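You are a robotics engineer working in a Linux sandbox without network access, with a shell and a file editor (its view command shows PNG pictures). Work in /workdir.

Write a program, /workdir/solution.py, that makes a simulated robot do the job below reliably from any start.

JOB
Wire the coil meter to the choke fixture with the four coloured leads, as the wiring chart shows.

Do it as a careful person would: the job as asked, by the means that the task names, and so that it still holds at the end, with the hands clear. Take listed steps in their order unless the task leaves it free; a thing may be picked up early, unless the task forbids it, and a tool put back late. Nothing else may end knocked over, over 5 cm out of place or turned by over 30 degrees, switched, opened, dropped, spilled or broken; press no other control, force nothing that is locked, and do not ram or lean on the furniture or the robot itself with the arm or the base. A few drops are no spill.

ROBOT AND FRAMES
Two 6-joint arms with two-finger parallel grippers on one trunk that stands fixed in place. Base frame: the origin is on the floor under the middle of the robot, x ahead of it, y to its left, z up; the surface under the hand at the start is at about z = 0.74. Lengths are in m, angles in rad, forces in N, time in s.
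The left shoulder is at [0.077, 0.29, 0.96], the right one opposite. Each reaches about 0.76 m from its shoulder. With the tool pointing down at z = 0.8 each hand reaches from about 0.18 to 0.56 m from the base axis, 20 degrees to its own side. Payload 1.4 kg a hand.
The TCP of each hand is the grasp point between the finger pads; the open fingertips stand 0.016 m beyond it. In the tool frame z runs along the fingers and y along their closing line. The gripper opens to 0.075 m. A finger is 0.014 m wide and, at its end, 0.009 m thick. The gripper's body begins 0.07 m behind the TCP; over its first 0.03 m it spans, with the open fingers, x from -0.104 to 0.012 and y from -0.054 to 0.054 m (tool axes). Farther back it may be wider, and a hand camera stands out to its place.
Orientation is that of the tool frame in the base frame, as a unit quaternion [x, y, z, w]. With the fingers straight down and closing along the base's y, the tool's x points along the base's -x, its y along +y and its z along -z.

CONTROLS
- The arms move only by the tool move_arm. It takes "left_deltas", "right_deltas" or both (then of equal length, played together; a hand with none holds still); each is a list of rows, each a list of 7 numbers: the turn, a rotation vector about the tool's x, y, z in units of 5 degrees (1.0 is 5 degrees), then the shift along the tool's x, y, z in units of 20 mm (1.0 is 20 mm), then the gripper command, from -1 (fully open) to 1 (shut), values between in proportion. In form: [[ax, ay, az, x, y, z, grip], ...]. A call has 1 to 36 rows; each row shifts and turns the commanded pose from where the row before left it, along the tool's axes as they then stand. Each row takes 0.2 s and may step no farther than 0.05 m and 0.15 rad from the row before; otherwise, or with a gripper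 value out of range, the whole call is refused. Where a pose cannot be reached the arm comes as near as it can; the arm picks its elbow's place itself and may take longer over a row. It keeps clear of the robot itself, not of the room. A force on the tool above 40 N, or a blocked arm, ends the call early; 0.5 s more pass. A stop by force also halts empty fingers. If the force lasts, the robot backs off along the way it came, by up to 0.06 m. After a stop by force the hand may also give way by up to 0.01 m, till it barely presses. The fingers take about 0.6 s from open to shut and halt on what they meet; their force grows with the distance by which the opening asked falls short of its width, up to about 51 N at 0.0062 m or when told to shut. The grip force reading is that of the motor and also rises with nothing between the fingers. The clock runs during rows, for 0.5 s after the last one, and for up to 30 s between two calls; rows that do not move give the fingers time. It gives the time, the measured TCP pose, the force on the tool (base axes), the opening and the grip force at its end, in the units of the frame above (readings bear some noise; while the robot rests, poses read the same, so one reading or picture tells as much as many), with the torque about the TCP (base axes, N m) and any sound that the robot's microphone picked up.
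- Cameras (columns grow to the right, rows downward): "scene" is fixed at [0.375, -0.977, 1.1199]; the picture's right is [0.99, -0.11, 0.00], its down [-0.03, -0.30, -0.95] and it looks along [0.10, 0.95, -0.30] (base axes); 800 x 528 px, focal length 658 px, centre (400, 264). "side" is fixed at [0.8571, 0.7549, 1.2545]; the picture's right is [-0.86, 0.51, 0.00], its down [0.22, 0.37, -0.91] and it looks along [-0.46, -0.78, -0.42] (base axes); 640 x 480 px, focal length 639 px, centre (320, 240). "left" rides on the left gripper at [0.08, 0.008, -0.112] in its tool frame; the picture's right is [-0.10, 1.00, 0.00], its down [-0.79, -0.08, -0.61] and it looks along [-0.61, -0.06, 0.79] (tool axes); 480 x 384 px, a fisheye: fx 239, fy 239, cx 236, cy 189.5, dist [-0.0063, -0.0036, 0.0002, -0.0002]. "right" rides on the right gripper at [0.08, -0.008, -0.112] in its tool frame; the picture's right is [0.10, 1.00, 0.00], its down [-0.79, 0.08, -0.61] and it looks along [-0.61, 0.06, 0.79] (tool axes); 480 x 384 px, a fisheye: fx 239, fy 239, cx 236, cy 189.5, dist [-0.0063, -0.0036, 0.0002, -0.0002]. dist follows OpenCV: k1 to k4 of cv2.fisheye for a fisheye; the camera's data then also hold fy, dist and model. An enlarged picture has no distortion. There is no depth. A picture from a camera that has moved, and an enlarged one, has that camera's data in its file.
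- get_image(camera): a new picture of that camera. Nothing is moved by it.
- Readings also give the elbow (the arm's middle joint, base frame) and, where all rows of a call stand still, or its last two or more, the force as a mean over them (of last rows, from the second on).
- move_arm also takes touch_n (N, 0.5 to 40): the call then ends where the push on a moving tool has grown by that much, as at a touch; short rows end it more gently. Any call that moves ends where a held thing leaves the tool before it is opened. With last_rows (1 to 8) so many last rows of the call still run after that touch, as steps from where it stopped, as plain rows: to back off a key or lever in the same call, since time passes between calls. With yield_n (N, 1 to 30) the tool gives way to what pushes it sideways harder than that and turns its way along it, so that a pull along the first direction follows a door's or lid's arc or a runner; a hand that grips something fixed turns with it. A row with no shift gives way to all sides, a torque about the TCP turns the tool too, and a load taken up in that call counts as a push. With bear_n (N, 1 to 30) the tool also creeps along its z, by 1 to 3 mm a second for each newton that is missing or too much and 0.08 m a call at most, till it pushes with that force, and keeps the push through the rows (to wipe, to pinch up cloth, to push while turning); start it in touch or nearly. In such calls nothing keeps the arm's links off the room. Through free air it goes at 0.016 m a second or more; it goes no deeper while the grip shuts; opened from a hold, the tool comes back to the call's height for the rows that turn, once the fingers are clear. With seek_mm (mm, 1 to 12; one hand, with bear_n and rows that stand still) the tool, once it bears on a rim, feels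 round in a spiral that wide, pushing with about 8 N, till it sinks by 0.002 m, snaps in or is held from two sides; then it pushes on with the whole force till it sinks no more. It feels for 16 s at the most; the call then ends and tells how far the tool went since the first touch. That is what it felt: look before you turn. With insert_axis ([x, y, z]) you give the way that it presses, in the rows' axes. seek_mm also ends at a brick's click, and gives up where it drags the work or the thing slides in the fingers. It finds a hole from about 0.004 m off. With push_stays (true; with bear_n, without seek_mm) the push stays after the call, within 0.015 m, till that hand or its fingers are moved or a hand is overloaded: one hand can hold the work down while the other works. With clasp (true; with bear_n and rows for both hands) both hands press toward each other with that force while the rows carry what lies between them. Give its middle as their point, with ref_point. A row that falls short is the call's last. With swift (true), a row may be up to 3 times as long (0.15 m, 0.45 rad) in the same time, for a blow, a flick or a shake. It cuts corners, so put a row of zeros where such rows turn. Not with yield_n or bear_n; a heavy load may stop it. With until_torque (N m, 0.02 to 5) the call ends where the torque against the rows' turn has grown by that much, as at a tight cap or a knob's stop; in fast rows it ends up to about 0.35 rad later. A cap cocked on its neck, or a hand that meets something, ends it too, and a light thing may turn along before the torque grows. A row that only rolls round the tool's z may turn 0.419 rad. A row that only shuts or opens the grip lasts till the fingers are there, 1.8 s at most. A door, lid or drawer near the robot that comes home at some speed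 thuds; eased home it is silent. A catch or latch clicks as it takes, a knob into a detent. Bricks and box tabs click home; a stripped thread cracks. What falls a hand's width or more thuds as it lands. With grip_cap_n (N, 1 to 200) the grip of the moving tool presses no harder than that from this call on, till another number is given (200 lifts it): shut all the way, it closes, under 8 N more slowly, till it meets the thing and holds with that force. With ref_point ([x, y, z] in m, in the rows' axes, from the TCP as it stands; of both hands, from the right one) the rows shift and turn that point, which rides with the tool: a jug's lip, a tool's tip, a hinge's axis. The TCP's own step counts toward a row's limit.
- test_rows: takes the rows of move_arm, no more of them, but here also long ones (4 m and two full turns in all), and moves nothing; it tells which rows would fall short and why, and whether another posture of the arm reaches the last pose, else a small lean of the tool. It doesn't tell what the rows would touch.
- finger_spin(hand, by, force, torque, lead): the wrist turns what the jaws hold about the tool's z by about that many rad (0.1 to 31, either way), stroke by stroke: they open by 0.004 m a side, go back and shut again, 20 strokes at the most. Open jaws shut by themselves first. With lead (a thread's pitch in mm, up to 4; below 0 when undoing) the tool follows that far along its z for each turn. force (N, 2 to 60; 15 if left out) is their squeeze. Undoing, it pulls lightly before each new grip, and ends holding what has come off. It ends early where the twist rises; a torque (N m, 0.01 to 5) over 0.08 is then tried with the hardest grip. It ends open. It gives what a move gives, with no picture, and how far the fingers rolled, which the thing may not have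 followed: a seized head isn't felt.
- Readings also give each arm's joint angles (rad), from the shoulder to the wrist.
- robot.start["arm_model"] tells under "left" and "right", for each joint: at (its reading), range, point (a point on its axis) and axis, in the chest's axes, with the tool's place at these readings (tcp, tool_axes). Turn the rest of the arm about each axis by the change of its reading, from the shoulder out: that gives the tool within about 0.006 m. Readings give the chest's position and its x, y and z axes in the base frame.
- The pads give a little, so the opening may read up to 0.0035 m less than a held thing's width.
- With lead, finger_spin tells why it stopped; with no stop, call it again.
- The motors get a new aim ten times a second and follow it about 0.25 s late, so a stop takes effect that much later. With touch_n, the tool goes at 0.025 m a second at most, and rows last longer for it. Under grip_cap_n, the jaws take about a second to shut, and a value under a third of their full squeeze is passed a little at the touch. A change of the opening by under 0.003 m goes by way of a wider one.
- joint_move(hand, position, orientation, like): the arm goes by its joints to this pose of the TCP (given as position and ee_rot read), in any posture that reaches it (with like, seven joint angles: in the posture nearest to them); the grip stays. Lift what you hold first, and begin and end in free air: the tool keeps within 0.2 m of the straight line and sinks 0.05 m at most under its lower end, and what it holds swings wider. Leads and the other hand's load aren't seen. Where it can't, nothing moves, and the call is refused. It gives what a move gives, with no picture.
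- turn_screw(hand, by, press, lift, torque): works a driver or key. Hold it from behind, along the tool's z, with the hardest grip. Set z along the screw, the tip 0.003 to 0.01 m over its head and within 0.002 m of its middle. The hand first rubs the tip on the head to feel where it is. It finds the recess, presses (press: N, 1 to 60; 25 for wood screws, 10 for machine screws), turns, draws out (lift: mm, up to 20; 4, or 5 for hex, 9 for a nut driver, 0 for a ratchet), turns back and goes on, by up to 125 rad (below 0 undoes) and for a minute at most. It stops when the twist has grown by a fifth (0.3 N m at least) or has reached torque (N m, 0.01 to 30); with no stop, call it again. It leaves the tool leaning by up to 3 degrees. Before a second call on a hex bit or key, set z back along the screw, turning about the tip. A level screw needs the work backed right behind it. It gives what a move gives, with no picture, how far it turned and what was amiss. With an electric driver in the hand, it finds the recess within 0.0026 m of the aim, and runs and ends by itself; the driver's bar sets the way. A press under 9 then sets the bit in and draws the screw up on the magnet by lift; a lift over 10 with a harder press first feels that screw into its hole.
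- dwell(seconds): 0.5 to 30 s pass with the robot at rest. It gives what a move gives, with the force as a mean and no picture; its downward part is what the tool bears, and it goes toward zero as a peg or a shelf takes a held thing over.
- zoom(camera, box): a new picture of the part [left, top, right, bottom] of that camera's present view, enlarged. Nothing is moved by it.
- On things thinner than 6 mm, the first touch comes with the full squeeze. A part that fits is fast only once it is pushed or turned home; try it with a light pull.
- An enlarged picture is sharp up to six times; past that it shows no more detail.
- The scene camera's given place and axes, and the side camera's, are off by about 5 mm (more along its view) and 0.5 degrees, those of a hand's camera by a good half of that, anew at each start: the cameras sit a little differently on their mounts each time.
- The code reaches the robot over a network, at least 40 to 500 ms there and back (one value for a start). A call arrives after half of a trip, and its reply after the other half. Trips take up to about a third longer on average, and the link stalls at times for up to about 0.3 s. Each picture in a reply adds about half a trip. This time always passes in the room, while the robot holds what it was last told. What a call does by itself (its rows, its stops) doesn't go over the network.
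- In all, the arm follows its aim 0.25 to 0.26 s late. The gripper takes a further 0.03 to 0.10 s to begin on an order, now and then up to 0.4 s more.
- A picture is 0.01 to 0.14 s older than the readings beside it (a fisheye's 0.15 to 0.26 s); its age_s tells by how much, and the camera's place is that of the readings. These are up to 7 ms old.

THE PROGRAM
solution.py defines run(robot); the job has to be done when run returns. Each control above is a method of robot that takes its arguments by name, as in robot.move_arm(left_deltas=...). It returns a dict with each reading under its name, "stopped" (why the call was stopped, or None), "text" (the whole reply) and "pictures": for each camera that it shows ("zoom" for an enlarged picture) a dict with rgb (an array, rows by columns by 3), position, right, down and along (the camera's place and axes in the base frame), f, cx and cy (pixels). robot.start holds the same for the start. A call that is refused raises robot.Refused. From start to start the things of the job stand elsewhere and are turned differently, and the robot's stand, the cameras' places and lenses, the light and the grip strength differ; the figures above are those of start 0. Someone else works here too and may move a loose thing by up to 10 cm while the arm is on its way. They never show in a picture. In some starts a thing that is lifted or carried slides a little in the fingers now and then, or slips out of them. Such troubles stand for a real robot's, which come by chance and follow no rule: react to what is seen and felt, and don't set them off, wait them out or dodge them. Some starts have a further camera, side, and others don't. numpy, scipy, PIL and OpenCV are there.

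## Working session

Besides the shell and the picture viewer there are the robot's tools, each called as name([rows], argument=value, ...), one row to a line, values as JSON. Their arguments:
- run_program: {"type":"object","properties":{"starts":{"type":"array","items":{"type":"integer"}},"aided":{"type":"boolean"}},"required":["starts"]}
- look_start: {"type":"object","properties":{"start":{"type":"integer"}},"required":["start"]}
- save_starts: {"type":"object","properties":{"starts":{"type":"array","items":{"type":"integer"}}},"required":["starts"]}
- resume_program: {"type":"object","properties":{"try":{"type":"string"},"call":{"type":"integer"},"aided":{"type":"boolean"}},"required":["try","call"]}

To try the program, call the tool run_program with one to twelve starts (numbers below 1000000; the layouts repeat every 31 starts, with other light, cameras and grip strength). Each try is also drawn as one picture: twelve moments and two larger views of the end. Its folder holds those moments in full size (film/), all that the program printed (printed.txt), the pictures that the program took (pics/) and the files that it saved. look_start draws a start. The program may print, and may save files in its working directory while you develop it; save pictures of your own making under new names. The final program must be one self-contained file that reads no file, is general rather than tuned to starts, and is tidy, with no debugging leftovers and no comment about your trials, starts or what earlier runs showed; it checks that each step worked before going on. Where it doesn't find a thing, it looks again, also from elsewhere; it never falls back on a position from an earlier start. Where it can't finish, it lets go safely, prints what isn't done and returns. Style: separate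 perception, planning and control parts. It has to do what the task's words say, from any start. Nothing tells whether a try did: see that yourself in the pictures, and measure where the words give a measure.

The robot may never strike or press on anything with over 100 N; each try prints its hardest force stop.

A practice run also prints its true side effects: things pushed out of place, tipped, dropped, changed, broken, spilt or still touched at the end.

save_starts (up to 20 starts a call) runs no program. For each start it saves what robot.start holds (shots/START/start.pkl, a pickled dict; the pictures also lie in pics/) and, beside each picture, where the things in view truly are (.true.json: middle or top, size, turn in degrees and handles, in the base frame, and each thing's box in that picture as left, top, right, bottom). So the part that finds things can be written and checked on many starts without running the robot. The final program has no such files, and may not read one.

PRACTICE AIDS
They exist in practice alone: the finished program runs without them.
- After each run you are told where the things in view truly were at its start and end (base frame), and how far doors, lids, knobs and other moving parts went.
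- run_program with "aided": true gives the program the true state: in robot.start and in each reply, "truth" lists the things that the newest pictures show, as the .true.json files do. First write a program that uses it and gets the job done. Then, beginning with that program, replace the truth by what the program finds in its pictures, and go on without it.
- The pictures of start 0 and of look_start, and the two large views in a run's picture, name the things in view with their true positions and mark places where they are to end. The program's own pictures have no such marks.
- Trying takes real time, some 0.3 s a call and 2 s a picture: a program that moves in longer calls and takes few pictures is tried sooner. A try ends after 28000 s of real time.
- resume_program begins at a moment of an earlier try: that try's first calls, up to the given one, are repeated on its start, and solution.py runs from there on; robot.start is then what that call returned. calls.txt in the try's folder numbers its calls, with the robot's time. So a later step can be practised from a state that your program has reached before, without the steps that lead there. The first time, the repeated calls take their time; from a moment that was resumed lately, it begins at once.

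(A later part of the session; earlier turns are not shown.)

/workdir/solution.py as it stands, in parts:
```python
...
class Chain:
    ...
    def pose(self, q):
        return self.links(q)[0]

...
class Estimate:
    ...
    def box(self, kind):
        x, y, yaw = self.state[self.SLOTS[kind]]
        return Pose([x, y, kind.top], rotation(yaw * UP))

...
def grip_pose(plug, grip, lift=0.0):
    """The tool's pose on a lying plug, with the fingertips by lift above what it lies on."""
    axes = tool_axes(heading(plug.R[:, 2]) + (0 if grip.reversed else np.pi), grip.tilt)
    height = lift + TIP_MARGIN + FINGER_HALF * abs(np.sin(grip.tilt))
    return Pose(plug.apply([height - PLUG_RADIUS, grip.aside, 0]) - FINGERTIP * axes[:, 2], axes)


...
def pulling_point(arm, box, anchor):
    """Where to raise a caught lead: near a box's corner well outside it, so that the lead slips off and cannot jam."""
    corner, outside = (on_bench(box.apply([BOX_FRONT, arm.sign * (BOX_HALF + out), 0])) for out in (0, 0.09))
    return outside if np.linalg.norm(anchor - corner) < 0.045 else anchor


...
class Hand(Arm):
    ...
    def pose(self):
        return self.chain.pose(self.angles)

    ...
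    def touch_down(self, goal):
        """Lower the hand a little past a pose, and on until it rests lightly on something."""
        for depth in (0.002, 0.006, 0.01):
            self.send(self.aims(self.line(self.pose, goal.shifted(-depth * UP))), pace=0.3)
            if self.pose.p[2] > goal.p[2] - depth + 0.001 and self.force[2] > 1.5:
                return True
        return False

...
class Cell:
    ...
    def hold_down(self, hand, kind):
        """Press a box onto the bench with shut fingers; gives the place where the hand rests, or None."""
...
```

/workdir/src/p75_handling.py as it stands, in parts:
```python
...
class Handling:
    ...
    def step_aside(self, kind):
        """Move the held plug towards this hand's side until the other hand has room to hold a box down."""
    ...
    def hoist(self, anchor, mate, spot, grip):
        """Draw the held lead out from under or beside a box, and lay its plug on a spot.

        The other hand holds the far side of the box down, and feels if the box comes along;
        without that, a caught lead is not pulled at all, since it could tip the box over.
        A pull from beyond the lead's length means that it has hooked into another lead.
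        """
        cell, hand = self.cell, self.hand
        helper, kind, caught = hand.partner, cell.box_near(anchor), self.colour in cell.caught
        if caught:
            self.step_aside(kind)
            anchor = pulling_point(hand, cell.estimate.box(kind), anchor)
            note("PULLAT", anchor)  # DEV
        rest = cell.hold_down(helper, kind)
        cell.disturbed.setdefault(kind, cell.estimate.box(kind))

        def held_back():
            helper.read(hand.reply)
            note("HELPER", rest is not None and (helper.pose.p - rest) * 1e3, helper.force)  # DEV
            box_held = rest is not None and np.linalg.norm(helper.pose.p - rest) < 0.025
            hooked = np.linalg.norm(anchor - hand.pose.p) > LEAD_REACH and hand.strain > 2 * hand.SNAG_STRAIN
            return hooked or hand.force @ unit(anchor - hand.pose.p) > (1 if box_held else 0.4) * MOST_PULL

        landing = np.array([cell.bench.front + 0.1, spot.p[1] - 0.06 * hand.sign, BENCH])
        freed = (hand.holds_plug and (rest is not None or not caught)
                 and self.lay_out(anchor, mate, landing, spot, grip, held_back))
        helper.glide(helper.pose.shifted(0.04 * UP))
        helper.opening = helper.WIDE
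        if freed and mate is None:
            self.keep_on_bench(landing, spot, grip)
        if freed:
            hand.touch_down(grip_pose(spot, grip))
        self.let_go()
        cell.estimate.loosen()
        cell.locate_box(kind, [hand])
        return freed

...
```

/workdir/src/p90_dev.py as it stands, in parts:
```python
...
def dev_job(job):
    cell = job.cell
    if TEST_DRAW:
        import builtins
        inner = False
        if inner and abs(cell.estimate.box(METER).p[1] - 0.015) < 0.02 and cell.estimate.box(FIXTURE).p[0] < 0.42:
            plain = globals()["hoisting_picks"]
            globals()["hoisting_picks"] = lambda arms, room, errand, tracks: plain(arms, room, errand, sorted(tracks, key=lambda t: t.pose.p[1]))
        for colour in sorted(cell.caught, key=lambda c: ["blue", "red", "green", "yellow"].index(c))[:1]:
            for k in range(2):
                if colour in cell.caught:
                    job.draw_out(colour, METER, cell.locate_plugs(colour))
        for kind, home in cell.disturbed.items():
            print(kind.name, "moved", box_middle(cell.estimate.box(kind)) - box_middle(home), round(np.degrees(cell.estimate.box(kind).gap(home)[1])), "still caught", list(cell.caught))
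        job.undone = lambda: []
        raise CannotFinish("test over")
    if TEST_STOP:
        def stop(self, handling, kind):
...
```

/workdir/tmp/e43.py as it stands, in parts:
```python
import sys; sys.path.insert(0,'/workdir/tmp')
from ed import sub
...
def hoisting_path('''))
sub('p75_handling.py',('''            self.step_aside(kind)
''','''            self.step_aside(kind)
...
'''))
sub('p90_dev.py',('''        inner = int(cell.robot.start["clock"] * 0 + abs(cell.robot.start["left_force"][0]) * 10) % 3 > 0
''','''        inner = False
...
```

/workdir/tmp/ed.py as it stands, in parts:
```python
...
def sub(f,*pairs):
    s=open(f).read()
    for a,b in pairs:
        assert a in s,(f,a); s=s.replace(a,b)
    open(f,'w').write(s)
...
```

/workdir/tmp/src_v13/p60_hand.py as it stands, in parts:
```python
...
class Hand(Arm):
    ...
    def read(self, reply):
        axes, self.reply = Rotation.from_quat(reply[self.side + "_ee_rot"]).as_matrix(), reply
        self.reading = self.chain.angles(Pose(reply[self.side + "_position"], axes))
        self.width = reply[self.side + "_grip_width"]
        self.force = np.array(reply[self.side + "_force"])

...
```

```bash
cd /workdir; ls runs | tail -30; for d in runs/042_start137 runs/042_start82; do echo == $d; grep -v 'sight\|take ' $d/log.txt | cut -c1-220 | tail -60; done
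```

```text
038_start166
039_start0
040_start167
040_start168
040_start169
040_start170
040_start171
040_start172
040_start173
040_start174
040_start175
040_start176
040_start177
040_start178
041_start106
041_start13
041_start131
041_start137
041_start168
041_start44
041_start7
041_start75
042_start107
042_start113
042_start137
042_start138
042_start168
042_start44
042_start75
042_start82
== runs/042_start137
#59 105s play left 4 [0.332 0.074 0.803] strain 3.0 F (-0.400 0.500 -0.300) w 0.026 
#59 105s go_to_see left [0.462 0.023 0.788] [0.395 0.044 0.927]
#60 109s play right 19 [0.224 -0.501 0.991] strain 3.4 F (-0.100 -0.600 -0.300) w 0.075 
#61 112s play left 10 [0.396 0.045 0.925] strain 2.6 F (-1.300 0.200 0.100) w 0.026 
#62 112s observe left meter False 347 [-0.1 0.3 0.3 13.8 -4.8 24.6] 60.2 [-2.2 0.8 -0.1 -0.2 1.9 -0.9] [0.483 0.048 -0.028]
#62 112s observe left meter True 347 [0.0 -0.0 -0.0 -0.9 -2.3 -0.4] 0.077 [-0.9 0.7 -0.1 -0.2 1.7 -3.3] [0.477 0.038 -0.117]
#62 112s go_to_see left [0.327 0.073 0.740] [0.324 0.074 0.839]
#63 115s play left 6 [0.326 0.072 0.842] strain 3.9 F (0.800 -0.600 0.700) w 0.026 
#64 115s noticed yellow (([0.434 0.355 0.743] 160.4))
#64 115s noticed blue (([0.346 0.068 0.745] -142.6) ([0.283 0.084 0.746] -131.9))
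#65 115s DRAW blue [0.424 0.088 0.740]
#65 115s PICK blue left [0.347 0.068 0.745] -143.0 24   ([0.340 0.374 0.746] 180.0) (([0.276 0.079 0.747] -43.0 90) ([0.339 0.061 0.747] 126.0 90))
#66 120s play left 12 [0.343 0.065 0.797] strain 2.1 F (0.500 0.700 0.100) w 0.030 
#68 122s play left 4 [0.341 0.062 0.772] strain 1.751 F (1.000 0.000 1.000) w 0.030 
#70 124s play left 5 [0.342 0.064 0.755] strain 2.2 F (-0.400 -0.700 4.5) w 0.030 
#72 125s play left 2 [0.342 0.063 0.755] strain 1.606 F (0.600 0.500 1.300) w 0.011 
#72 125s ASIDE left [0.342 0.088 0.767]
#73 127s play left 3 [0.341 0.091 0.763] strain 4.7 F (0.100 0.000 0.100) w 0.011 
#73 127s PULLAT [0.424 0.088 0.740]
#74 131s play right 18 [0.442 -0.047 0.887] strain 3.3 F (1.000 1.200 0.700) w 0.075 
#75 131s observe right meter False 352 [0.3 0.3 -0.4 2.1 -6.7 1.3] 1.431 [0.1 0.8 -0.8 -2.4 -1.6 -3.0] [0.476 0.037 -0.120]
#76 134s play right 6 [0.441 -0.048 0.818] strain 0.992 F (0.500 -0.100 1.100) w 0.000 
#77 135s play right 4 [0.440 -0.048 0.804] strain 2.1 F (-0.200 1.200 3.2) w 0.000 
#78 138s play right 10 [0.440 -0.049 0.803] strain 41.1 F (1.000 -0.400 8.3) w 0.000 
#78 138s HOLD right [0.441 -0.048 0.804] [0.440 -0.049 0.803] [1.0 -0.4 8.3] 0.053
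#79 140s play left 5 [0.358 0.090 0.817] strain 2.2 F (0.700 0.300 -0.600) w 0.011 
#79 140s TUG 2.2 [0.358 0.090 0.817] [0.700 0.300 -0.600] 11.4
#79 140s HELPER [-0.101 0.001 0.001] [0.7 0.1 8.8]
#80 143s play left 12 [0.392 0.088 0.871] strain 0.912 F (0.800 -0.600 -0.400) w 0.011 
#80 143s TUG 0.912 [0.392 0.088 0.871] [0.800 -0.600 -0.400] 11.4
#80 143s HELPER [-0.101 0.001 0.001] [0.8 0.6 9.8]
#81 145s play left 7 [0.397 0.091 0.922] strain 3.6 F (-1.900 0.900 -1.400) w 0.011 
#81 145s TUG 3.6 [0.397 0.091 0.922] [-1.9 0.9 -1.4] 11.4
#81 145s HELPER [-0.104 0.003 0.022] [1.0 0.1 9.0]
#82 147s play left 6 [0.395 0.091 0.978] strain 6.5 F (1.100 0.200 -2.3) w 0.011 
#82 147s TUG 6.5 [0.395 0.091 0.978] [1.1 0.2 -2.3] 11.4
#82 147s HELPER [-0.104 0.003 0.022] [0.7 0.4 9.8]
#83 149s play left 6 [0.392 0.104 1.016] strain 31.7 F (1.100 2.5 -10.9) w 0.011 
#83 149s TUG 31.7 [0.392 0.104 1.016] [1.1 2.5 -10.9] 11.3
#83 149s HELPER [-0.199 -0.099 0.103] [0.2 0.6 9.8]
#84 151s play left 6 [0.396 0.097 1.061] strain 39.6 F (2.8 1.100 -15.0) w 0.011 
#84 151s TUG 39.6 [0.396 0.097 1.061] [2.8 1.1 -15.0] 11.3
#84 151s HELPER [-1.8 -4.9 -0.3] [0.7 -1.0 10.4]
#85 153s play left 6 [0.394 0.093 1.104] strain 57.1 F (0.700 3.2 -20.4) w 0.011 
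#85 153s TUG 57.1 [0.394 0.093 1.104] [0.7 3.2 -20.4] 11.3
#85 153s HELPER [-3.7 -15.8 -1.3] [-1.6 -2.5 13.2]
#85 153s SNAG 57.1 [0.394 0.093 1.104]
#86 155s play left 7 [0.392 0.095 1.080] strain 43.3 F (2.2 2.0 -15.4) w 0.011 
#87 157s play left 7 [0.398 0.088 1.028] strain 2.8 F (2.0 -1.000 -0.200) w 0.011 
#88 159s play left 7 [0.399 0.088 0.941] strain 2.1 F (0.600 -0.300 0.700) w 0.011 
#89 162s play left 13 [0.376 0.088 0.851] strain 2.6 F (-0.800 -0.300 0.000) w 0.011 
#90 165s play left 9 [0.348 0.086 0.775] strain 14.9 F (-1.300 0.300 6.2) w 0.011 
#91 167s play right 6 [0.434 -0.065 0.839] strain 3.2 F (0.300 -0.200 0.300) w 0.000 
#92 168s play left 3 [0.348 0.086 0.778] strain 1.594 F (0.300 0.700 0.100) w 0.026 
#93 170s play left 5 [0.347 0.087 0.808] strain 1.316 F (-0.100 0.300 -0.800) w 0.026 
#93 170s go_to_see left [0.476 0.037 0.788] [0.410 0.057 0.927]
#94 174s play right 19 [0.227 -0.499 0.988] strain 1.580 F (1.300 -0.400 1.200) w 0.075 
#95 177s play left 11 [0.410 0.057 0.929] strain 2.3 F (-0.400 0.300 -0.600) w 0.026 
#96 177s observe left meter False 341 [0.2 -0.3 -0.3 -7.1 -1.8 -10.9] 14.9 [-0.1 0.6 -0.0 -0.4 1.5 -4.6] [0.467 0.027 -0.093]
#97 182s play left 17 [0.230 0.500 0.990] strain 2.7 F (0.800 0.000 0.000) w 0.026 
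== runs/042_start82
#58 114s HELPER [-0.191 0.689 -0.131] [-1.4 0.3 9.3]
#59 116s play left 5 [0.3 0.4 1.3] strain 5.0 F (-0.800 -1.100 -0.200) w 0.011 
#59 116s TUG 5.0 [0.3 0.4 1.3] [-0.800 -1.100 -0.200] 11.3
#59 116s HELPER [-0.091 0.688 -0.132] [-0.5 0.0 8.6]
#60 118s play left 5 [0.358 0.373 1.298] strain 3.8 F (-0.300 0.000 0.300) w 0.011 
#60 118s TUG 3.8 [0.358 0.373 1.298] [-0.300 0.000 0.300] 11.3
#60 118s HELPER [-0.091 0.688 -0.132] [-0.2 -0.7 9.1]
#61 120s play left 5 [0.397 0.381 1.257] strain 4.2 F (-0.700 0.700 0.500) w 0.011 
#61 120s TUG 4.2 [0.397 0.381 1.257] [-0.700 0.700 0.500] 11.3
#61 120s HELPER [-0.191 0.689 -0.131] [-1.1 -0.5 8.3]
#62 121s play left 5 [0.434 0.390 1.216] strain 4.7 F (0.300 -0.500 -0.200) w 0.011 
#62 121s TUG 4.7 [0.434 0.390 1.216] [0.300 -0.500 -0.200] 11.3
#62 121s HELPER [-0.089 0.587 -0.132] [-1.0 0.2 8.9]
#63 123s play left 4 [0.471 0.400 1.178] strain 2.3 F (-0.900 -0.600 -1.100) w 0.011 
#63 123s TUG 2.3 [0.471 0.400 1.178] [-0.900 -0.600 -1.100] 11.2
#63 123s HELPER [-0.089 0.587 -0.132] [-0.4 0.6 9.1]
#64 125s play left 5 [0.516 0.409 1.132] strain 1.332 F (-1.600 0.200 -0.500) w 0.011 
#64 125s TUG 1.332 [0.516 0.409 1.132] [-1.6 0.2 -0.5] 11.2
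#64 125s HELPER [-0.089 0.587 -0.132] [-1.1 -0.4 8.3]
#65 127s play left 5 [0.555 0.417 1.092] strain 2.1 F (-1.700 0.000 -2.1) w 0.011 
#65 127s TUG 2.1 [0.555 0.417 1.092] [-1.7 0.0 -2.1] 11.2
#65 127s HELPER [-0.089 0.587 -0.132] [-0.3 1.0 8.9]
#66 129s play left 5 [0.596 0.427 1.049] strain 2.4 F (-2.8 0.000 -0.500) w 0.011 
#66 129s TUG 2.4 [0.596 0.427 1.049] [-2.8 0.0 -0.5] 11.2
#66 129s HELPER [-0.089 0.587 -0.132] [-0.7 -0.1 8.7]
#67 130s play left 5 [0.575 0.429 0.997] strain 4.7 F (2.2 0.200 0.700) w 0.011 
#67 130s TUG 4.7 [0.575 0.429 0.997] [2.2 0.2 0.7] 11.2
#67 130s HELPER [-0.089 0.587 -0.132] [-0.7 0.0 8.3]
#68 132s play left 4 [0.541 0.431 0.955] strain 4.2 F (-1.700 -0.100 -0.900) w 0.011 
#68 132s TUG 4.2 [0.541 0.431 0.955] [-1.7 -0.1 -0.9] 11.2
#68 132s HELPER [0.012 0.485 -0.132] [-1.2 -0.5 10.0]
#69 134s play left 5 [0.505 0.430 0.907] strain 3.3 F (1.000 0.700 -0.200) w 0.011 
#69 134s TUG 3.3 [0.505 0.430 0.907] [1.000 0.700 -0.200] 11.2
#69 134s HELPER [-0.094 0.590 -0.132] [0.2 -0.1 9.3]
#70 136s play left 4 [0.471 0.430 0.865] strain 2.1 F (1.200 -0.100 -0.200) w 0.011 
#70 136s TUG 2.1 [0.471 0.430 0.865] [1.200 -0.100 -0.200] 11.2
#70 136s HELPER [-0.094 0.590 -0.132] [-0.2 -0.1 8.9]
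#71 138s play left 5 [0.437 0.430 0.824] strain 0.800 F (0.000 -0.300 0.700) w 0.011 
#71 138s TUG 0.800 [0.437 0.430 0.824] [0.000 -0.300 0.700] 11.2
#71 138s HELPER [-0.094 0.590 -0.132] [0.1 0.0 9.4]
#72 139s play left 5 [0.395 0.431 0.785] strain 5.5 F (1.100 0.700 0.500) w 0.011 
#72 139s TUG 5.5 [0.395 0.431 0.785] [1.100 0.700 0.500] 11.2
#72 139s HELPER [-0.094 0.590 -0.132] [-0.5 0.4 8.7]
#73 141s play left 5 [0.350 0.435 0.775] strain 23.4 F (2.1 -0.500 2.3) w 0.011 
#73 141s TUG 23.4 [0.350 0.435 0.775] [2.1 -0.5 2.3] 11.2
#73 141s HELPER [-0.094 0.590 -0.132] [-0.7 -0.2 9.9]
#74 143s play right 7 [0.433 -0.025 0.839] strain 3.6 F (0.300 -0.700 -0.200) w 0.000 
#75 147s play left 12 [0.339 0.429 0.877] strain 1.329 F (-1.000 -0.900 -0.300) w 0.011 
#76 147s EDGE blue [0.000 0.000 0.000] [0.336 0.370 0.740] 0 (([0.356 0.401 0.747] -80.0 90) ([0.334 0.422 0.867] -82.0 170))
#77 149s play left 6 [0.335 0.430 0.823] strain 1.725 F (0.000 0.500 -0.800) w 0.011 
#78 152s play left 6 [0.329 0.433 0.772] strain 7.7 F (-3.5 0.800 13.6) w 0.011 
#79 153s play left 5 [0.324 0.432 0.759] strain 7.2 F (-7.4 -1.000 18.1) w 0.011 
#80 155s play left 2 [0.324 0.431 0.756] strain 4.9 F (-0.400 -0.400 1.100) w 0.026 (stops so far: 1, the hardest at 40 N stopped in row 2 (left hand): the force on the tool passed its limit at 40 N (the readings are fro
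#81 156s play left 1 [0.324 0.431 0.756] strain 0.143 F (-0.300 1.000 1.100) w 0.026 (stops so far: 1, the hardest at 40 N)
#82 157s play left 4 [0.324 0.431 0.785] strain 1.056 F (-0.500 -0.200 -0.900) w 0.026 (stops so far: 1, the hardest at 40 N)
#82 157s go_to_see left [0.460 0.068 0.788] [0.393 0.086 0.927]
#83 162s play right 20 [0.228 -0.500 0.989] strain 2.0 F (0.000 -0.500 -0.100) w 0.075 (stops so far: 1, the hardest at 40 N)
#84 166s play left 16 [0.392 0.086 0.927] strain 1.906 F (1.200 -0.500 0.600) w 0.026 (stops so far: 1, the hardest at 40 N)
#85 166s observe left meter False 352 [0.1 -0.0 -0.1 -2.3 -2.1 0.4] 1.240 [-1.1 1.0 -0.8 -0.1 0.6 2.5] [0.464 0.070 0.003]
#86 172s play left 16 [0.229 0.500 0.987] strain 4.2 F (0.600 0.900 -0.800) w 0.026 (stops so far: 1, the hardest at 40 N)
```

```bash
cd /workdir; grep -v 'sight\|take ' runs/042_start137/log.txt | cut -c1-200 | grep -n 'caught\|DRAW\|PICK\|PULLAT\|HOLD\|TUG\|HELPER\|SNAG\|observe' | head -60; cat runs/042_start137/printed.txt; grep -n 'BOX_FRONT\|BOX_HALF' src/p00_head.py
```

```text
2:#3 0s observe left meter True 276 [0.1 0.0 -0.2 0.1 -4.2 -0.2] 0.759 [0.7 0.3 0.3 -0.4 1.6 0.1] [0.457 0.020 0.048]
4:#6 0s observe right fixture True 345 [0.1 0.0 -0.1 3.0 -6.8 1.2] 1.465 [-0.6 -1.2 0.8 -1.8 -1.4 -0.2] [0.401 -0.218 -0.019]
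8:#9 11s observe left fixture False 352 [-0.1 0.4 -0.4 3.8 1.5 1.1] 3.7 [0.2 1.1 -0.7 0.0 1.7 -4.1] [0.398 -0.218 0.002]
11:#11 15s observe left meter False 352 [-0.3 -0.7 -0.2 -4.1 -3.7 -8.8] 3.8 [0.2 1.0 -0.5 0.1 1.7 -3.1] [0.458 0.015 0.006]
23:#18 30s observe right meter False 352 [-0.1 -0.2 -1.5 4.2 -7.9 3.8] 5.5 [-0.2 0.5 -0.8 -1.4 -1.5 -2.7] [0.461 0.021 0.018]
26:#20 34s observe right fixture False 352 [-0.6 0.9 0.1 8.2 -2.9 8.6] 4.1 [0.0 0.4 -0.6 -1.8 -1.7 -2.7] [0.406 -0.212 0.031]
35:#24 41s caught {'blue': array([0.424, 0.088, 0.74 ])} [-0.221 -0.638 0.396]
43:#31 53s DRAW blue [0.424 0.088 0.740]
44:#31 53s PICK blue left [0.329 0.046 0.745] -155.0 24   ([0.340 0.374 0.746] 180.0) (([0.301 0.081 0.746] -66.0 90) ([0.319 0.041 0.746] -66.0 90))
51:#39 64s PULLAT [0.420 0.210 0.740]
53:#41 69s observe right meter False 352 [0.6 0.8 -0.8 6.6 -9.2 0.6] 2.6 [0.1 0.6 -0.7 -2.0 -1.7 -2.7] [0.462 0.023 0.022]
57:#44 76s HOLD right [0.438 -0.065 0.804] [0.437 -0.064 0.804] [-0.9 -1.0 8.2] 0.052
59:#45 78s TUG 8.0 [0.347 0.096 0.809] [1.9 -1.9 -2.9] 11.3
60:#45 78s HELPER [-0.101 0.001 0.000] [-1.0 -1.4 10.1]
62:#46 80s TUG 17.3 [0.365 0.123 0.834] [3.0 -3.4 -9.9] 11.3
63:#46 80s HELPER [-0.103 0.102 0.100] [-0.7 -0.1 8.7]
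65:#47 82s TUG 20.1 [0.387 0.170 0.858] [1.4 -4.0 -7.8] 11.3
66:#47 82s HELPER [0.5 5.8 0.2] [-0.3 1.4 7.4]
68:#48 84s TUG 23.0 [0.395 0.185 0.904] [0.5 -1.0 -7.9] 11.3
69:#48 84s HELPER [1.0 10.3 0.1] [-0.1 2.1 5.4]
71:#49 86s TUG 20.8 [0.399 0.190 0.963] [1.5 -0.1 -7.8] 11.3
72:#49 86s HELPER [0.8 11.4 0.2] [-1.1 2.4 7.1]
74:#50 87s TUG 25.6 [0.401 0.187 1.011] [0.4 -0.9 -13.0] 11.3
75:#50 87s HELPER [0.8 11.6 0.2] [-0.8 0.0 10.6]
77:#51 89s TUG 34.5 [0.403 0.184 1.066] [2.3 -3.3 -16.5] 11.3
78:#51 89s HELPER [-2.1 -0.1 -1.5] [-0.6 -0.9 5.9]
79:#51 89s SNAG 34.5 [0.403 0.184 1.066]
91:#62 112s observe left meter False 347 [-0.1 0.3 0.3 13.8 -4.8 24.6] 60.2 [-2.2 0.8 -0.1 -0.2 1.9 -0.9] [0.483 0.048 -0.028]
92:#62 112s observe left meter True 347 [0.0 -0.0 -0.0 -0.9 -2.3 -0.4] 0.077 [-0.9 0.7 -0.1 -0.2 1.7 -3.3] [0.477 0.038 -0.117]
97:#65 115s DRAW blue [0.424 0.088 0.740]
98:#65 115s PICK blue left [0.347 0.068 0.745] -143.0 24   ([0.340 0.374 0.746] 180.0) (([0.276 0.079 0.747] -43.0 90) ([0.339 0.061 0.747] 126.0 90))
105:#73 127s PULLAT [0.424 0.088 0.740]
107:#75 131s observe right meter False 352 [0.3 0.3 -0.4 2.1 -6.7 1.3] 1.431 [0.1 0.8 -0.8 -2.4 -1.6 -3.0] [0.476 0.037 -0.120]
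111:#78 138s HOLD right [0.441 -0.048 0.804] [0.440 -0.049 0.803] [1.0 -0.4 8.3] 0.053
113:#79 140s TUG 2.2 [0.358 0.090 0.817] [0.700 0.300 -0.600] 11.4
114:#79 140s HELPER [-0.101 0.001 0.001] [0.7 0.1 8.8]
116:#80 143s TUG 0.912 [0.392 0.088 0.871] [0.800 -0.600 -0.400] 11.4
117:#80 143s HELPER [-0.101 0.001 0.001] [0.8 0.6 9.8]
119:#81 145s TUG 3.6 [0.397 0.091 0.922] [-1.9 0.9 -1.4] 11.4
120:#81 145s HELPER [-0.104 0.003 0.022] [1.0 0.1 9.0]
122:#82 147s TUG 6.5 [0.395 0.091 0.978] [1.1 0.2 -2.3] 11.4
123:#82 147s HELPER [-0.104 0.003 0.022] [0.7 0.4 9.8]
125:#83 149s TUG 31.7 [0.392 0.104 1.016] [1.1 2.5 -10.9] 11.3
126:#83 149s HELPER [-0.199 -0.099 0.103] [0.2 0.6 9.8]
128:#84 151s TUG 39.6 [0.396 0.097 1.061] [2.8 1.1 -15.0] 11.3
129:#84 151s HELPER [-1.8 -4.9 -0.3] [0.7 -1.0 10.4]
131:#85 153s TUG 57.1 [0.394 0.093 1.104] [0.7 3.2 -20.4] 11.3
132:#85 153s HELPER [-3.7 -15.8 -1.3] [-1.6 -2.5 13.2]
133:#85 153s SNAG 57.1 [0.394 0.093 1.104]
145:#96 177s observe left meter False 341 [0.2 -0.3 -0.3 -7.1 -1.8 -10.9] 14.9 [-0.1 0.6 -0.0 -0.4 1.5 -4.6] [0.467 0.027 -0.093]
meter moved [ 0.005 -0.001  0.   ] 7 still caught ['blue']
Stopped early: test over
cpu 20
```

View /workdir/runs/042_start137/film.png

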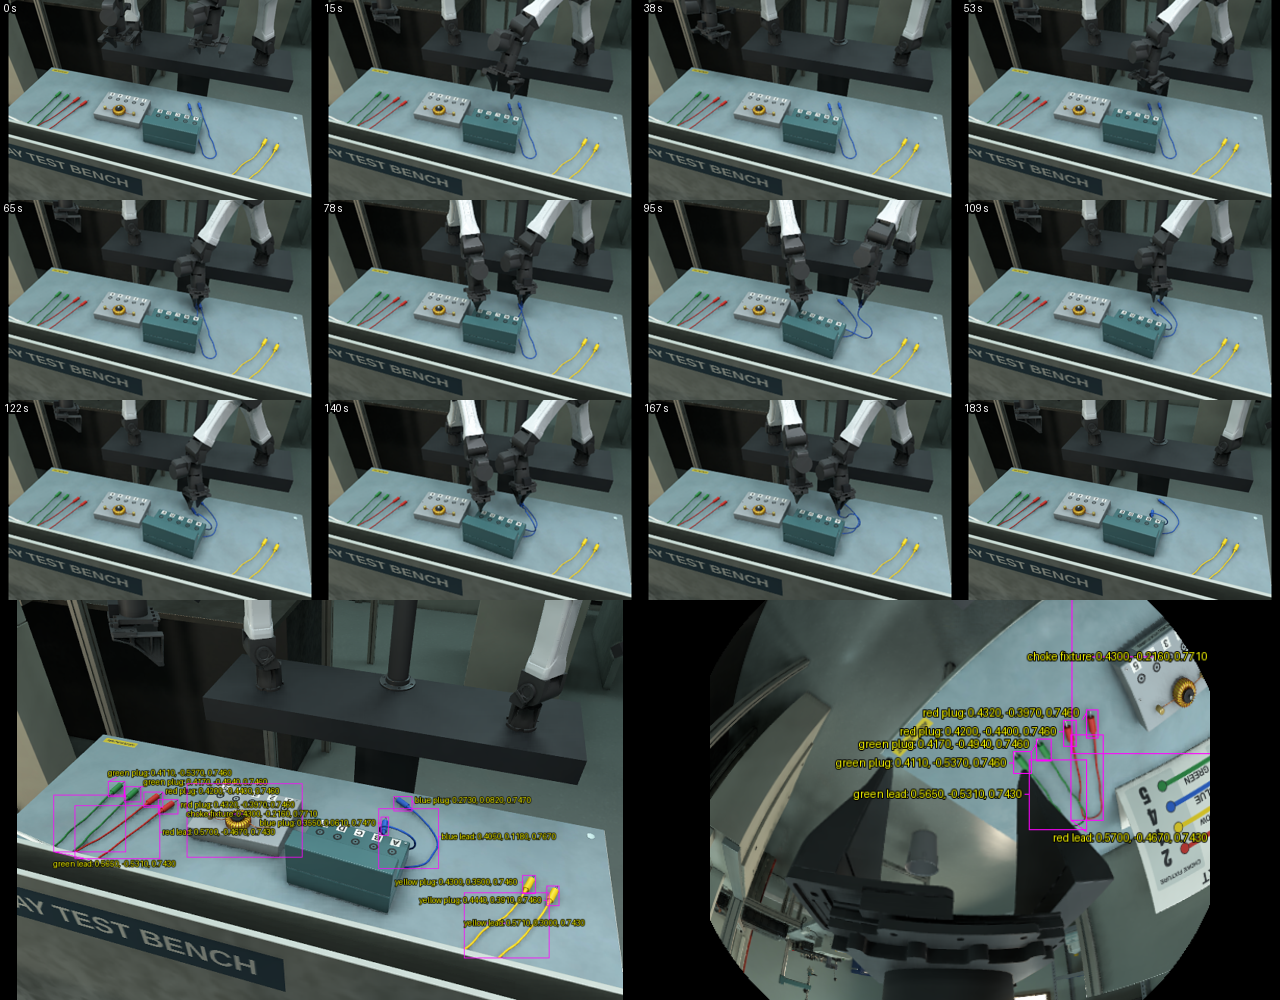

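```bash
cd /workdir; cat > tmp/helper.py <<'E'
import glob,re,sys,numpy as np
for d in sorted(glob.glob('runs/03[4-8]*')+glob.glob('runs/04[12]*')):
    try: L=open(d+'/log.txt').read().split('\n')
    except: continue
    cur=None;out=[]
    for l in L:
        if ' DRAW ' in l or ' UNPLUG ' in l:
            cur=dict(what=l.split(' ',2)[2][:40],rows=[],snag=False,pick='',pull='');out.append(cur);F=0
        if cur is None: continue
        if ' PICK ' in l and not cur['pick']: cur['pick']=l.split(' ',2)[2][5:50]
        if ' PULLAT ' in l: cur['pull']=l.split(' ',3)[3]
        if ' TUG ' in l:
            v=re.findall(r'\[([^\]]*)\]',l); F=np.linalg.norm([float(x) for x in v[1].split()])
        if ' HELPER [' in l:
            v=re.findall(r'\[([^\]]*)\]',l); cur['rows'].append((np.linalg.norm([float(x) for x in v[0].split()]),F))
        if ' SNAG ' in l and not cur.get('closed'): cur['snag']=True
        if ' EDGE ' in l or ' END ' in l: cur['closed']=True
    for c in out:
        if c['rows']:
            r=np.array(c['rows']); big=r[r[:,0]>15]
            print(d[5:],int(d.split('start')[1])%31,c['what'][5:],'maxmove %.0f maxF %.0f'%(r[:,0].max(),r[:,1].max()),'SNAG' if c['snag'] else '', [tuple(np.round(x).astype(int).tolist()) for x in big[:5]], c['pick'][10:36], c['pull'])
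E
python tmp/helper.py
```

```text
034_start102 9 red [0.364 -0.312 0.740] maxmove 0 maxF 9  [] [0.285 -0.342 0.745] -153. 
034_start107 14 blue [0.428 0.180 0.740] maxmove 27 maxF 13 SNAG [(23, 13), (27, 9)] [0.357 0.225 0.745] 147.6  
034_start107 14 blue [0.428 0.180 0.740] maxmove 2 maxF 8  [] [0.376 0.219 0.746] -96.3  
034_start107 14 red [0.508 -0.204 0.740] maxmove 2 maxF 9  [] [0.303 -0.259 0.745] -162. 
034_start108 15 red [0.400 -0.220 0.740] maxmove 2 maxF 6  [] [0.343 -0.183 0.745] 147.6 
034_start108 15 red None maxmove 1 maxF 4  [] [0.338 -0.464 0.745] 175.5 
034_start108 15 G red fixture (([0.470 -0.083 0.786 maxmove 1 maxF 5  []  
034_start108 15 red None maxmove 1 maxF 3  [] [0.336 -0.461 0.748] 179.8 
034_start108 15 red None maxmove 1 maxF 4  [] [0.316 -0.487 0.746] 68.2  
034_start108 15 blue [0.416 0.176 0.740] maxmove 20 maxF 11  [(17, 9), (18, 11), (18, 10), (18, 9), (20, 1)] [0.287 0.209 0.744] 156.4  
034_start111 18 blue [0.552 0.156 0.740] maxmove 0 maxF 9  [] [0.426 0.235 0.744] 149.2  
034_start111 18 blue None maxmove 0 maxF 2  [] [0.335 0.449 0.745] 177.9  
034_start111 18 G blue meter (([0.664 0.361 0.747]  maxmove 1 maxF 4  [] [0.514 0.275 0.746] -65.8  
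034_start113 20 blue [0.424 0.160 0.740] maxmove 54 maxF 16  [(19, 16), (53, 1), (53, 0), (53, 2), (54, 2)] [0.318 0.187 0.745] 167.4  
034_start113 20 red [0.392 -0.264 0.740] maxmove 4 maxF 12  [] [0.289 -0.332 0.744] -141. 
034_start113 20 G red fixture (([0.331 -0.135 0.753 maxmove 1 maxF 3  [] [0.326 -0.505 0.745] 164.6 
034_start117 24 red [0.460 -0.080 0.740] maxmove 2 maxF 12  [] [0.325 -0.087 0.745] -172. 
034_start117 24 blue [0.480 0.228 0.740] maxmove 0 maxF 6  [] [0.341 0.305 0.745] 160.8  
034_start117 24 blue None maxmove 0 maxF 5  [] [0.391 0.536 0.746] 121.4  
034_start117 24 green [0.460 -0.088 0.740] maxmove 8 maxF 9  [] t [0.311 -0.199 0.742] -14 
034_start122 29 red [0.468 -0.172 0.740] maxmove 2 maxF 9  [] [0.354 -0.175 0.745] -179. 
034_start122 29 G red fixture (([0.626 -0.256 0.747 maxmove 1 maxF 5  [] [0.344 -0.440 0.745] 163.6 
034_start94 1 blue [0.500 0.164 0.740] maxmove 0 maxF 10  [] [0.410 0.212 0.745] 148.9  
034_start94 1 blue [0.500 0.164 0.740] maxmove 1 maxF 10  [] [0.425 0.280 0.745] 163.0  
034_start94 1 green [0.411 -0.266 0.740] maxmove 1 maxF 3  [] t [0.280 -0.487 0.744] -15 
034_start94 1 green [0.394 -0.263 0.740] maxmove 1 maxF 3  [] t [0.278 -0.501 0.746] -15 
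034_start94 1 green [0.480 -0.277 0.740] maxmove 1 maxF 4  [] t [0.394 -0.463 0.746] 129 
034_start94 1 green [0.442 -0.273 0.740] maxmove 1 maxF 4  [] t [0.255 -0.497 0.745] -16 
034_start94 1 green [0.433 -0.272 0.740] maxmove 2 maxF 3  [] t [0.309 -0.503 0.745] 142 
034_start94 1 green [0.375 -0.265 0.740] maxmove 0 maxF 3  [] t [0.272 -0.501 0.745] -17 
034_start94 1 green [0.416 -0.271 0.740] maxmove 1 maxF 3  [] t [0.339 -0.553 0.746] -12 
034_start96 3 blue [0.488 0.212 0.740] maxmove 0 maxF 9  [] [0.417 0.267 0.745] 143.0  
034_start96 3 G blue meter (([0.458 0.023 0.746]  maxmove 1 maxF 4  [] [0.547 0.367 0.747] -84.0  
034_start96 3 G red fixture (([0.476 -0.075 0.786 maxmove 1 maxF 5  []  
034_start96 3 red None maxmove 1 maxF 6  [] [0.348 -0.459 0.746] 175.0 
034_start96 3 red None maxmove 1 maxF 6  [] [0.424 -0.462 0.745] -179. 
034_start96 3 red None maxmove 0 maxF 9  [] [0.379 -0.480 0.746] -126. 
034_start96 3 G red fixture (([0.476 -0.075 0.786 maxmove 1 maxF 5  []  
034_start97 4 red [0.468 -0.272 0.740] maxmove 6 maxF 13  [] [0.325 -0.334 0.746] -157. 
034_start97 4 G red fixture (([0.490 -0.125 0.786 maxmove 0 maxF 5  []  
034_start97 4 red None maxmove 0 maxF 5  [] [0.365 -0.523 0.746] -167. 
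034_start98 5 red [0.528 -0.224 0.740] maxmove 0 maxF 6  [] [0.338 -0.229 0.745] -177. 
035_start15 15 green None maxmove 1 maxF 3  [] t [0.297 -0.346 0.745] -17 
035_start15 15 yellow None maxmove 1 maxF 4  [] t [0.321 0.467 0.747] 161. 
035_start15 15 green None maxmove 2 maxF 5  [] t [0.451 -0.296 0.745] 150 
035_start15 15 yellow None maxmove 1 maxF 6  [] t [0.433 0.278 0.745] -168 
035_start21 21 green None maxmove 1 maxF 4  [] t [0.313 -0.389 0.744] 176 
035_start21 21 yellow None maxmove 2 maxF 4  [] t [0.399 0.423 0.745] -164 
035_start21 21 green None maxmove 1 maxF 4  [] t [0.353 -0.316 0.746] 116 
035_start21 21 yellow None maxmove 2 maxF 4  [] t [0.344 0.365 0.746] -82. 
035_start3 3 yellow None maxmove 2 maxF 4  [] t [0.373 0.477 0.746] -169 
035_start3 3 green None maxmove 1 maxF 4  [] t [0.346 -0.421 0.746] -17 
035_start3 3 yellow None maxmove 1 maxF 4  [] t [0.493 0.303 0.745] -173 
035_start9 9 green None maxmove 1 maxF 6  [] t [0.373 -0.473 0.745] 174 
035_start9 9 yellow None maxmove 1 maxF 5  [] t [0.395 0.315 0.745] 148. 
035_start9 9 green None maxmove 2 maxF 5  [] t [0.327 -0.502 0.744] -11 
035_start9 9 yellow None maxmove 1 maxF 6  [] t [0.439 0.174 0.739] -160 
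036_start125 1 blue [0.500 0.164 0.740] maxmove 3 maxF 10  [] [0.409 0.212 0.745] 148.9  
036_start125 1 red [0.476 -0.277 0.740] maxmove 1 maxF 4 SNAG [] [0.388 -0.373 0.746] -133. 
036_start125 1 red [0.476 -0.277 0.740] maxmove 0 maxF 3 SNAG [] [0.373 -0.372 0.745] -170. 
036_start125 1 red [0.476 -0.277 0.740] maxmove 0 maxF 6  [] [0.327 -0.356 0.747] -175. 
036_start125 1 red [0.482 -0.276 0.740] maxmove 1 maxF 4 SNAG [] [0.407 -0.487 0.747] -88.3 
036_start125 1 red [0.482 -0.276 0.740] maxmove 1 maxF 4  [] [0.519 -0.337 0.746] -9.8  
036_start125 1 red None maxmove 1 maxF 4  [] [0.291 -0.635 0.748] 97.7  
036_start125 1 red [0.468 -0.275 0.740] maxmove 3 maxF 4  [] [0.330 -0.474 0.746] -155. 
036_start125 1 red [0.421 -0.267 0.740] maxmove 0 maxF 6  [] [0.332 -0.426 0.745] -95.9 
036_start127 3 blue [0.488 0.212 0.740] maxmove 1 maxF 10  [] [0.417 0.266 0.744] 142.9  
036_start128 4 red [0.468 -0.272 0.740] maxmove 33 maxF 15  [(15, 12), (19, 1), (31, 1), (31, 2), (31, 0)] [0.324 -0.335 0.746] -157. 
036_start129 5 red [0.528 -0.224 0.740] maxmove 0 maxF 7  [] [0.342 -0.228 0.745] -177. 
036_start131 7 blue [0.476 0.116 0.740] maxmove 1 maxF 5  [] [0.396 0.185 0.746] 173.4  
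036_start133 9 red [0.360 -0.308 0.740] maxmove 0 maxF 11  [] [0.287 -0.342 0.745] -153. 
036_start133 9 blue None maxmove 1 maxF 8 SNAG [] [0.366 0.023 0.747] -164.9 
036_start133 9 blue None maxmove 1 maxF 11 SNAG [] [0.455 -0.001 0.797] 133.2 
036_start133 9 yellow None maxmove 0 maxF 4 SNAG [] t [0.368 -0.042 0.746] 58. 
036_start133 9 yellow [0.415 -0.082 0.740] maxmove 0 maxF 3 SNAG [] t [0.387 0.018 0.747] 106. 
036_start133 9 yellow [0.415 -0.082 0.740] maxmove 0 maxF 2 SNAG [] t [0.364 -0.062 0.747] 162 
036_start138 14 blue [0.424 0.184 0.740] maxmove 5 maxF 16 SNAG [] [0.356 0.227 0.745] 147.4  
036_start138 14 blue [0.424 0.184 0.740] maxmove 1 maxF 17 SNAG [] [0.386 0.224 0.746] -137.6 
036_start138 14 blue [0.424 0.184 0.740] maxmove 45 maxF 14  [(42, 2), (42, 3), (42, 2), (42, 1), (43, 2)] [0.406 0.209 0.746] -148.4 
036_start138 14 red [0.508 -0.200 0.740] maxmove 2 maxF 9  [] [0.303 -0.257 0.745] -161. 
036_start139 15 blue [0.416 0.176 0.740] maxmove 3 maxF 12  [] [0.306 0.215 0.745] 156.5  
036_start142 18 blue [0.552 0.156 0.740] maxmove 0 maxF 9  [] [0.425 0.235 0.745] 149.0  
036_start142 18 blue [0.519 0.155 0.740] maxmove 0 maxF 5  [] [0.463 0.399 0.747] 87.0 2 
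036_start142 18 blue [0.430 0.154 0.740] maxmove 0 maxF 4  [] [0.346 0.380 0.745] -133.7 
036_start142 18 blue [0.431 0.154 0.740] maxmove 0 maxF 5  [] [0.341 0.333 0.745] -129.9 
036_start142 18 blue [0.504 0.152 0.740] maxmove 0 maxF 6  [] [0.417 0.359 0.745] -145.9 
036_start142 18 G blue meter (([0.453 0.029 0.800]  maxmove 1 maxF 5  []  
036_start142 18 blue None maxmove 0 maxF 4  [] [0.343 0.342 0.744] 149.8  
036_start144 20 blue [0.424 0.164 0.740] maxmove 6 maxF 14  [] [0.316 0.185 0.746] 167.3  
036_start144 20 G blue meter (([0.459 0.038 0.800]  maxmove 1 maxF 4  []  [0.321 -0.507 0.745] -173 
036_start144 20 G blue meter (([0.493 -0.265 0.747] maxmove 1 maxF 4  [] [0.431 0.317 0.747] -73.7  
036_start144 20 red [0.392 -0.260 0.740] maxmove 10 maxF 14  [] [0.292 -0.335 0.744] -141. 
036_start148 24 red [0.464 -0.080 0.740] maxmove 2 maxF 15  [] [0.324 -0.085 0.744] -173. 
036_start148 24 blue [0.480 0.228 0.740] maxmove 0 maxF 5  [] [0.340 0.306 0.745] 161.9  
036_start148 24 green [0.464 -0.088 0.740] maxmove 5 maxF 11  [] t [0.314 -0.200 0.743] -14 
036_start153 29 red [0.472 -0.180 0.740] maxmove 1 maxF 10  [] [0.353 -0.176 0.745] 179.9 
038_start156 1 blue [0.496 0.164 0.740] maxmove 0 maxF 11  [] [0.409 0.212 0.744] 148.9  
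038_start158 3 blue [0.484 0.212 0.740] maxmove 0 maxF 10  [] [0.416 0.266 0.745] 143.1  
038_start158 3 G red fixture () maxmove 1 maxF 6  [] [0.404 -0.331 0.745] 149.0 
038_start159 4 red [0.472 -0.272 0.740] maxmove 12 maxF 11  [] [0.327 -0.335 0.746] -156. 
038_start160 5 red [0.528 -0.224 0.740] maxmove 0 maxF 9  [] [0.337 -0.228 0.745] -177. 
038_start161 6 blue [0.490 0.209 0.740] maxmove 0 maxF 6  [] [0.384 0.205 0.746] 144.5  
038_start162 7 blue [0.476 0.120 0.740] maxmove 0 maxF 4  [] [0.396 0.186 0.745] 174.0  
038_start162 7 blue [0.552 0.230 0.740] maxmove 0 maxF 6  [] [0.481 0.400 0.747] 151.3  
038_start162 7 G blue meter () maxmove 1 maxF 5  [] [0.516 0.374 0.746] 150.5  
038_start164 9 red [0.360 -0.308 0.740] maxmove 0 maxF 9  [] [0.285 -0.341 0.744] -154. 
041_start106 13 blue [0.424 0.088 0.740] maxmove 8 maxF 15  [] [0.326 0.046 0.745] -155.4 
041_start13 13 blue [0.412 0.132 0.740] maxmove 4 maxF 13  [] [0.326 0.046 0.745] -155.6 
041_start131 7 blue [0.476 0.116 0.740] maxmove 1 maxF 6  [] [0.399 0.183 0.745] 173.8  
041_start137 13 blue [0.424 0.088 0.740] maxmove 11 maxF 18 SNAG [] [0.328 0.046 0.745] -155.2 
041_start137 13 blue [0.424 0.088 0.740] maxmove 9 maxF 13  [] [0.346 0.046 0.747] -65.2  
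041_start137 13 blue [0.424 0.088 0.740] maxmove 34 maxF 17 SNAG [(22, 11), (34, 14)] [0.337 -0.013 0.746] -57.8 
041_start168 13 blue [0.416 0.084 0.740] maxmove 36 maxF 17 SNAG [(20, 15), (22, 14), (36, 17)] [0.323 0.046 0.745] -155.1 
041_start44 13 blue [0.424 0.088 0.740] maxmove 37 maxF 19 SNAG [(18, 13), (22, 12), (37, 19)] [0.327 0.045 0.745] -155.3 
041_start7 7 blue [0.476 0.124 0.740] maxmove 0 maxF 2 SNAG [] [0.398 0.181 0.745] 173.2  
041_start7 7 blue [0.476 0.124 0.740] maxmove 0 maxF 5  [] [0.412 0.202 0.746] 155.2  
041_start75 13 blue [0.420 0.088 0.740] maxmove 1 maxF 17 SNAG [] [0.326 0.046 0.745] -155.5 
042_start107 14 blue [0.428 0.180 0.740] maxmove 13 maxF 14  [] [0.359 0.226 0.746] 147.5  [0.423 0.304 0.740]
042_start113 20 blue [0.424 0.160 0.740] maxmove 3 maxF 16  [] [0.323 0.188 0.744] 167.2  [0.422 0.257 0.740]
042_start137 13 blue [0.424 0.088 0.740] maxmove 12 maxF 17 SNAG [] [0.329 0.046 0.745] -155.0 [0.420 0.210 0.740]
042_start137 13 blue [0.424 0.088 0.740] maxmove 16 maxF 21 SNAG [(16, 21)] [0.347 0.068 0.745] -143.0 [0.424 0.088 0.740]
042_start138 14 blue [0.424 0.180 0.740] maxmove 9 maxF 15  [] [0.357 0.228 0.747] 147.8  [0.422 0.305 0.740]
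042_start168 13 blue [0.416 0.080 0.740] maxmove 8 maxF 22  [] [0.324 0.046 0.745] -155.0 [0.416 0.212 0.740]
042_start44 13 blue [0.420 0.092 0.740] maxmove 2 maxF 12  [] [0.326 0.046 0.745] -155.3 [0.418 0.210 0.740]
042_start75 13 blue [0.420 0.088 0.740] maxmove 9 maxF 16  [] [0.326 0.046 0.745] -155.4 [0.419 0.209 0.740]
042_start82 20 blue [0.424 0.164 0.740] maxmove 1 maxF 13  [] [0.323 0.188 0.746] 167.4  [0.421 0.255 0.740]
```

```bash
cd /workdir; cat > tmp/e70.py <<'E'
import sys
sys.path.insert(0,'/workdir/tmp')
from ed import sub
sub('p75_handling.py',
('''        if caught:
            self.step_aside(kind)
            anchor = pulling_point(hand, cell.estimate.box(kind), anchor)
''','''        home = cell.disturbed.setdefault(kind, cell.estimate.box(kind))
        if caught:
            self.step_aside(kind)
            anchor = pulling_point(hand, home, anchor)
'''),
('''        rest = cell.hold_down(helper, kind)
        cell.disturbed.setdefault(kind, cell.estimate.box(kind))
''','''        rest = cell.hold_down(helper, kind)
'''),
('np.linalg.norm(helper.pose.p - rest) < 0.025','np.linalg.norm(helper.pose.p - rest) < 0.018'),
('''        if freed:
            hand.touch_down(grip_pose(spot, grip))
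''','''        if freed and hand.force[2] < 5:
            hand.touch_down(grip_pose(spot, grip))
'''))
sub('p90_dev.py',
('''.index(c))[:1]:
            for k in range(2):''','''.index(c)):
            job.failed = []
            for k in range(3):'''))
E
python tmp/e70.py && python tmp/build.py && grep -n 'TEST_DRAW' solution.py
```

```text
2881 lines
2766:TEST_DRAW = True
2839:    if TEST_DRAW:
```

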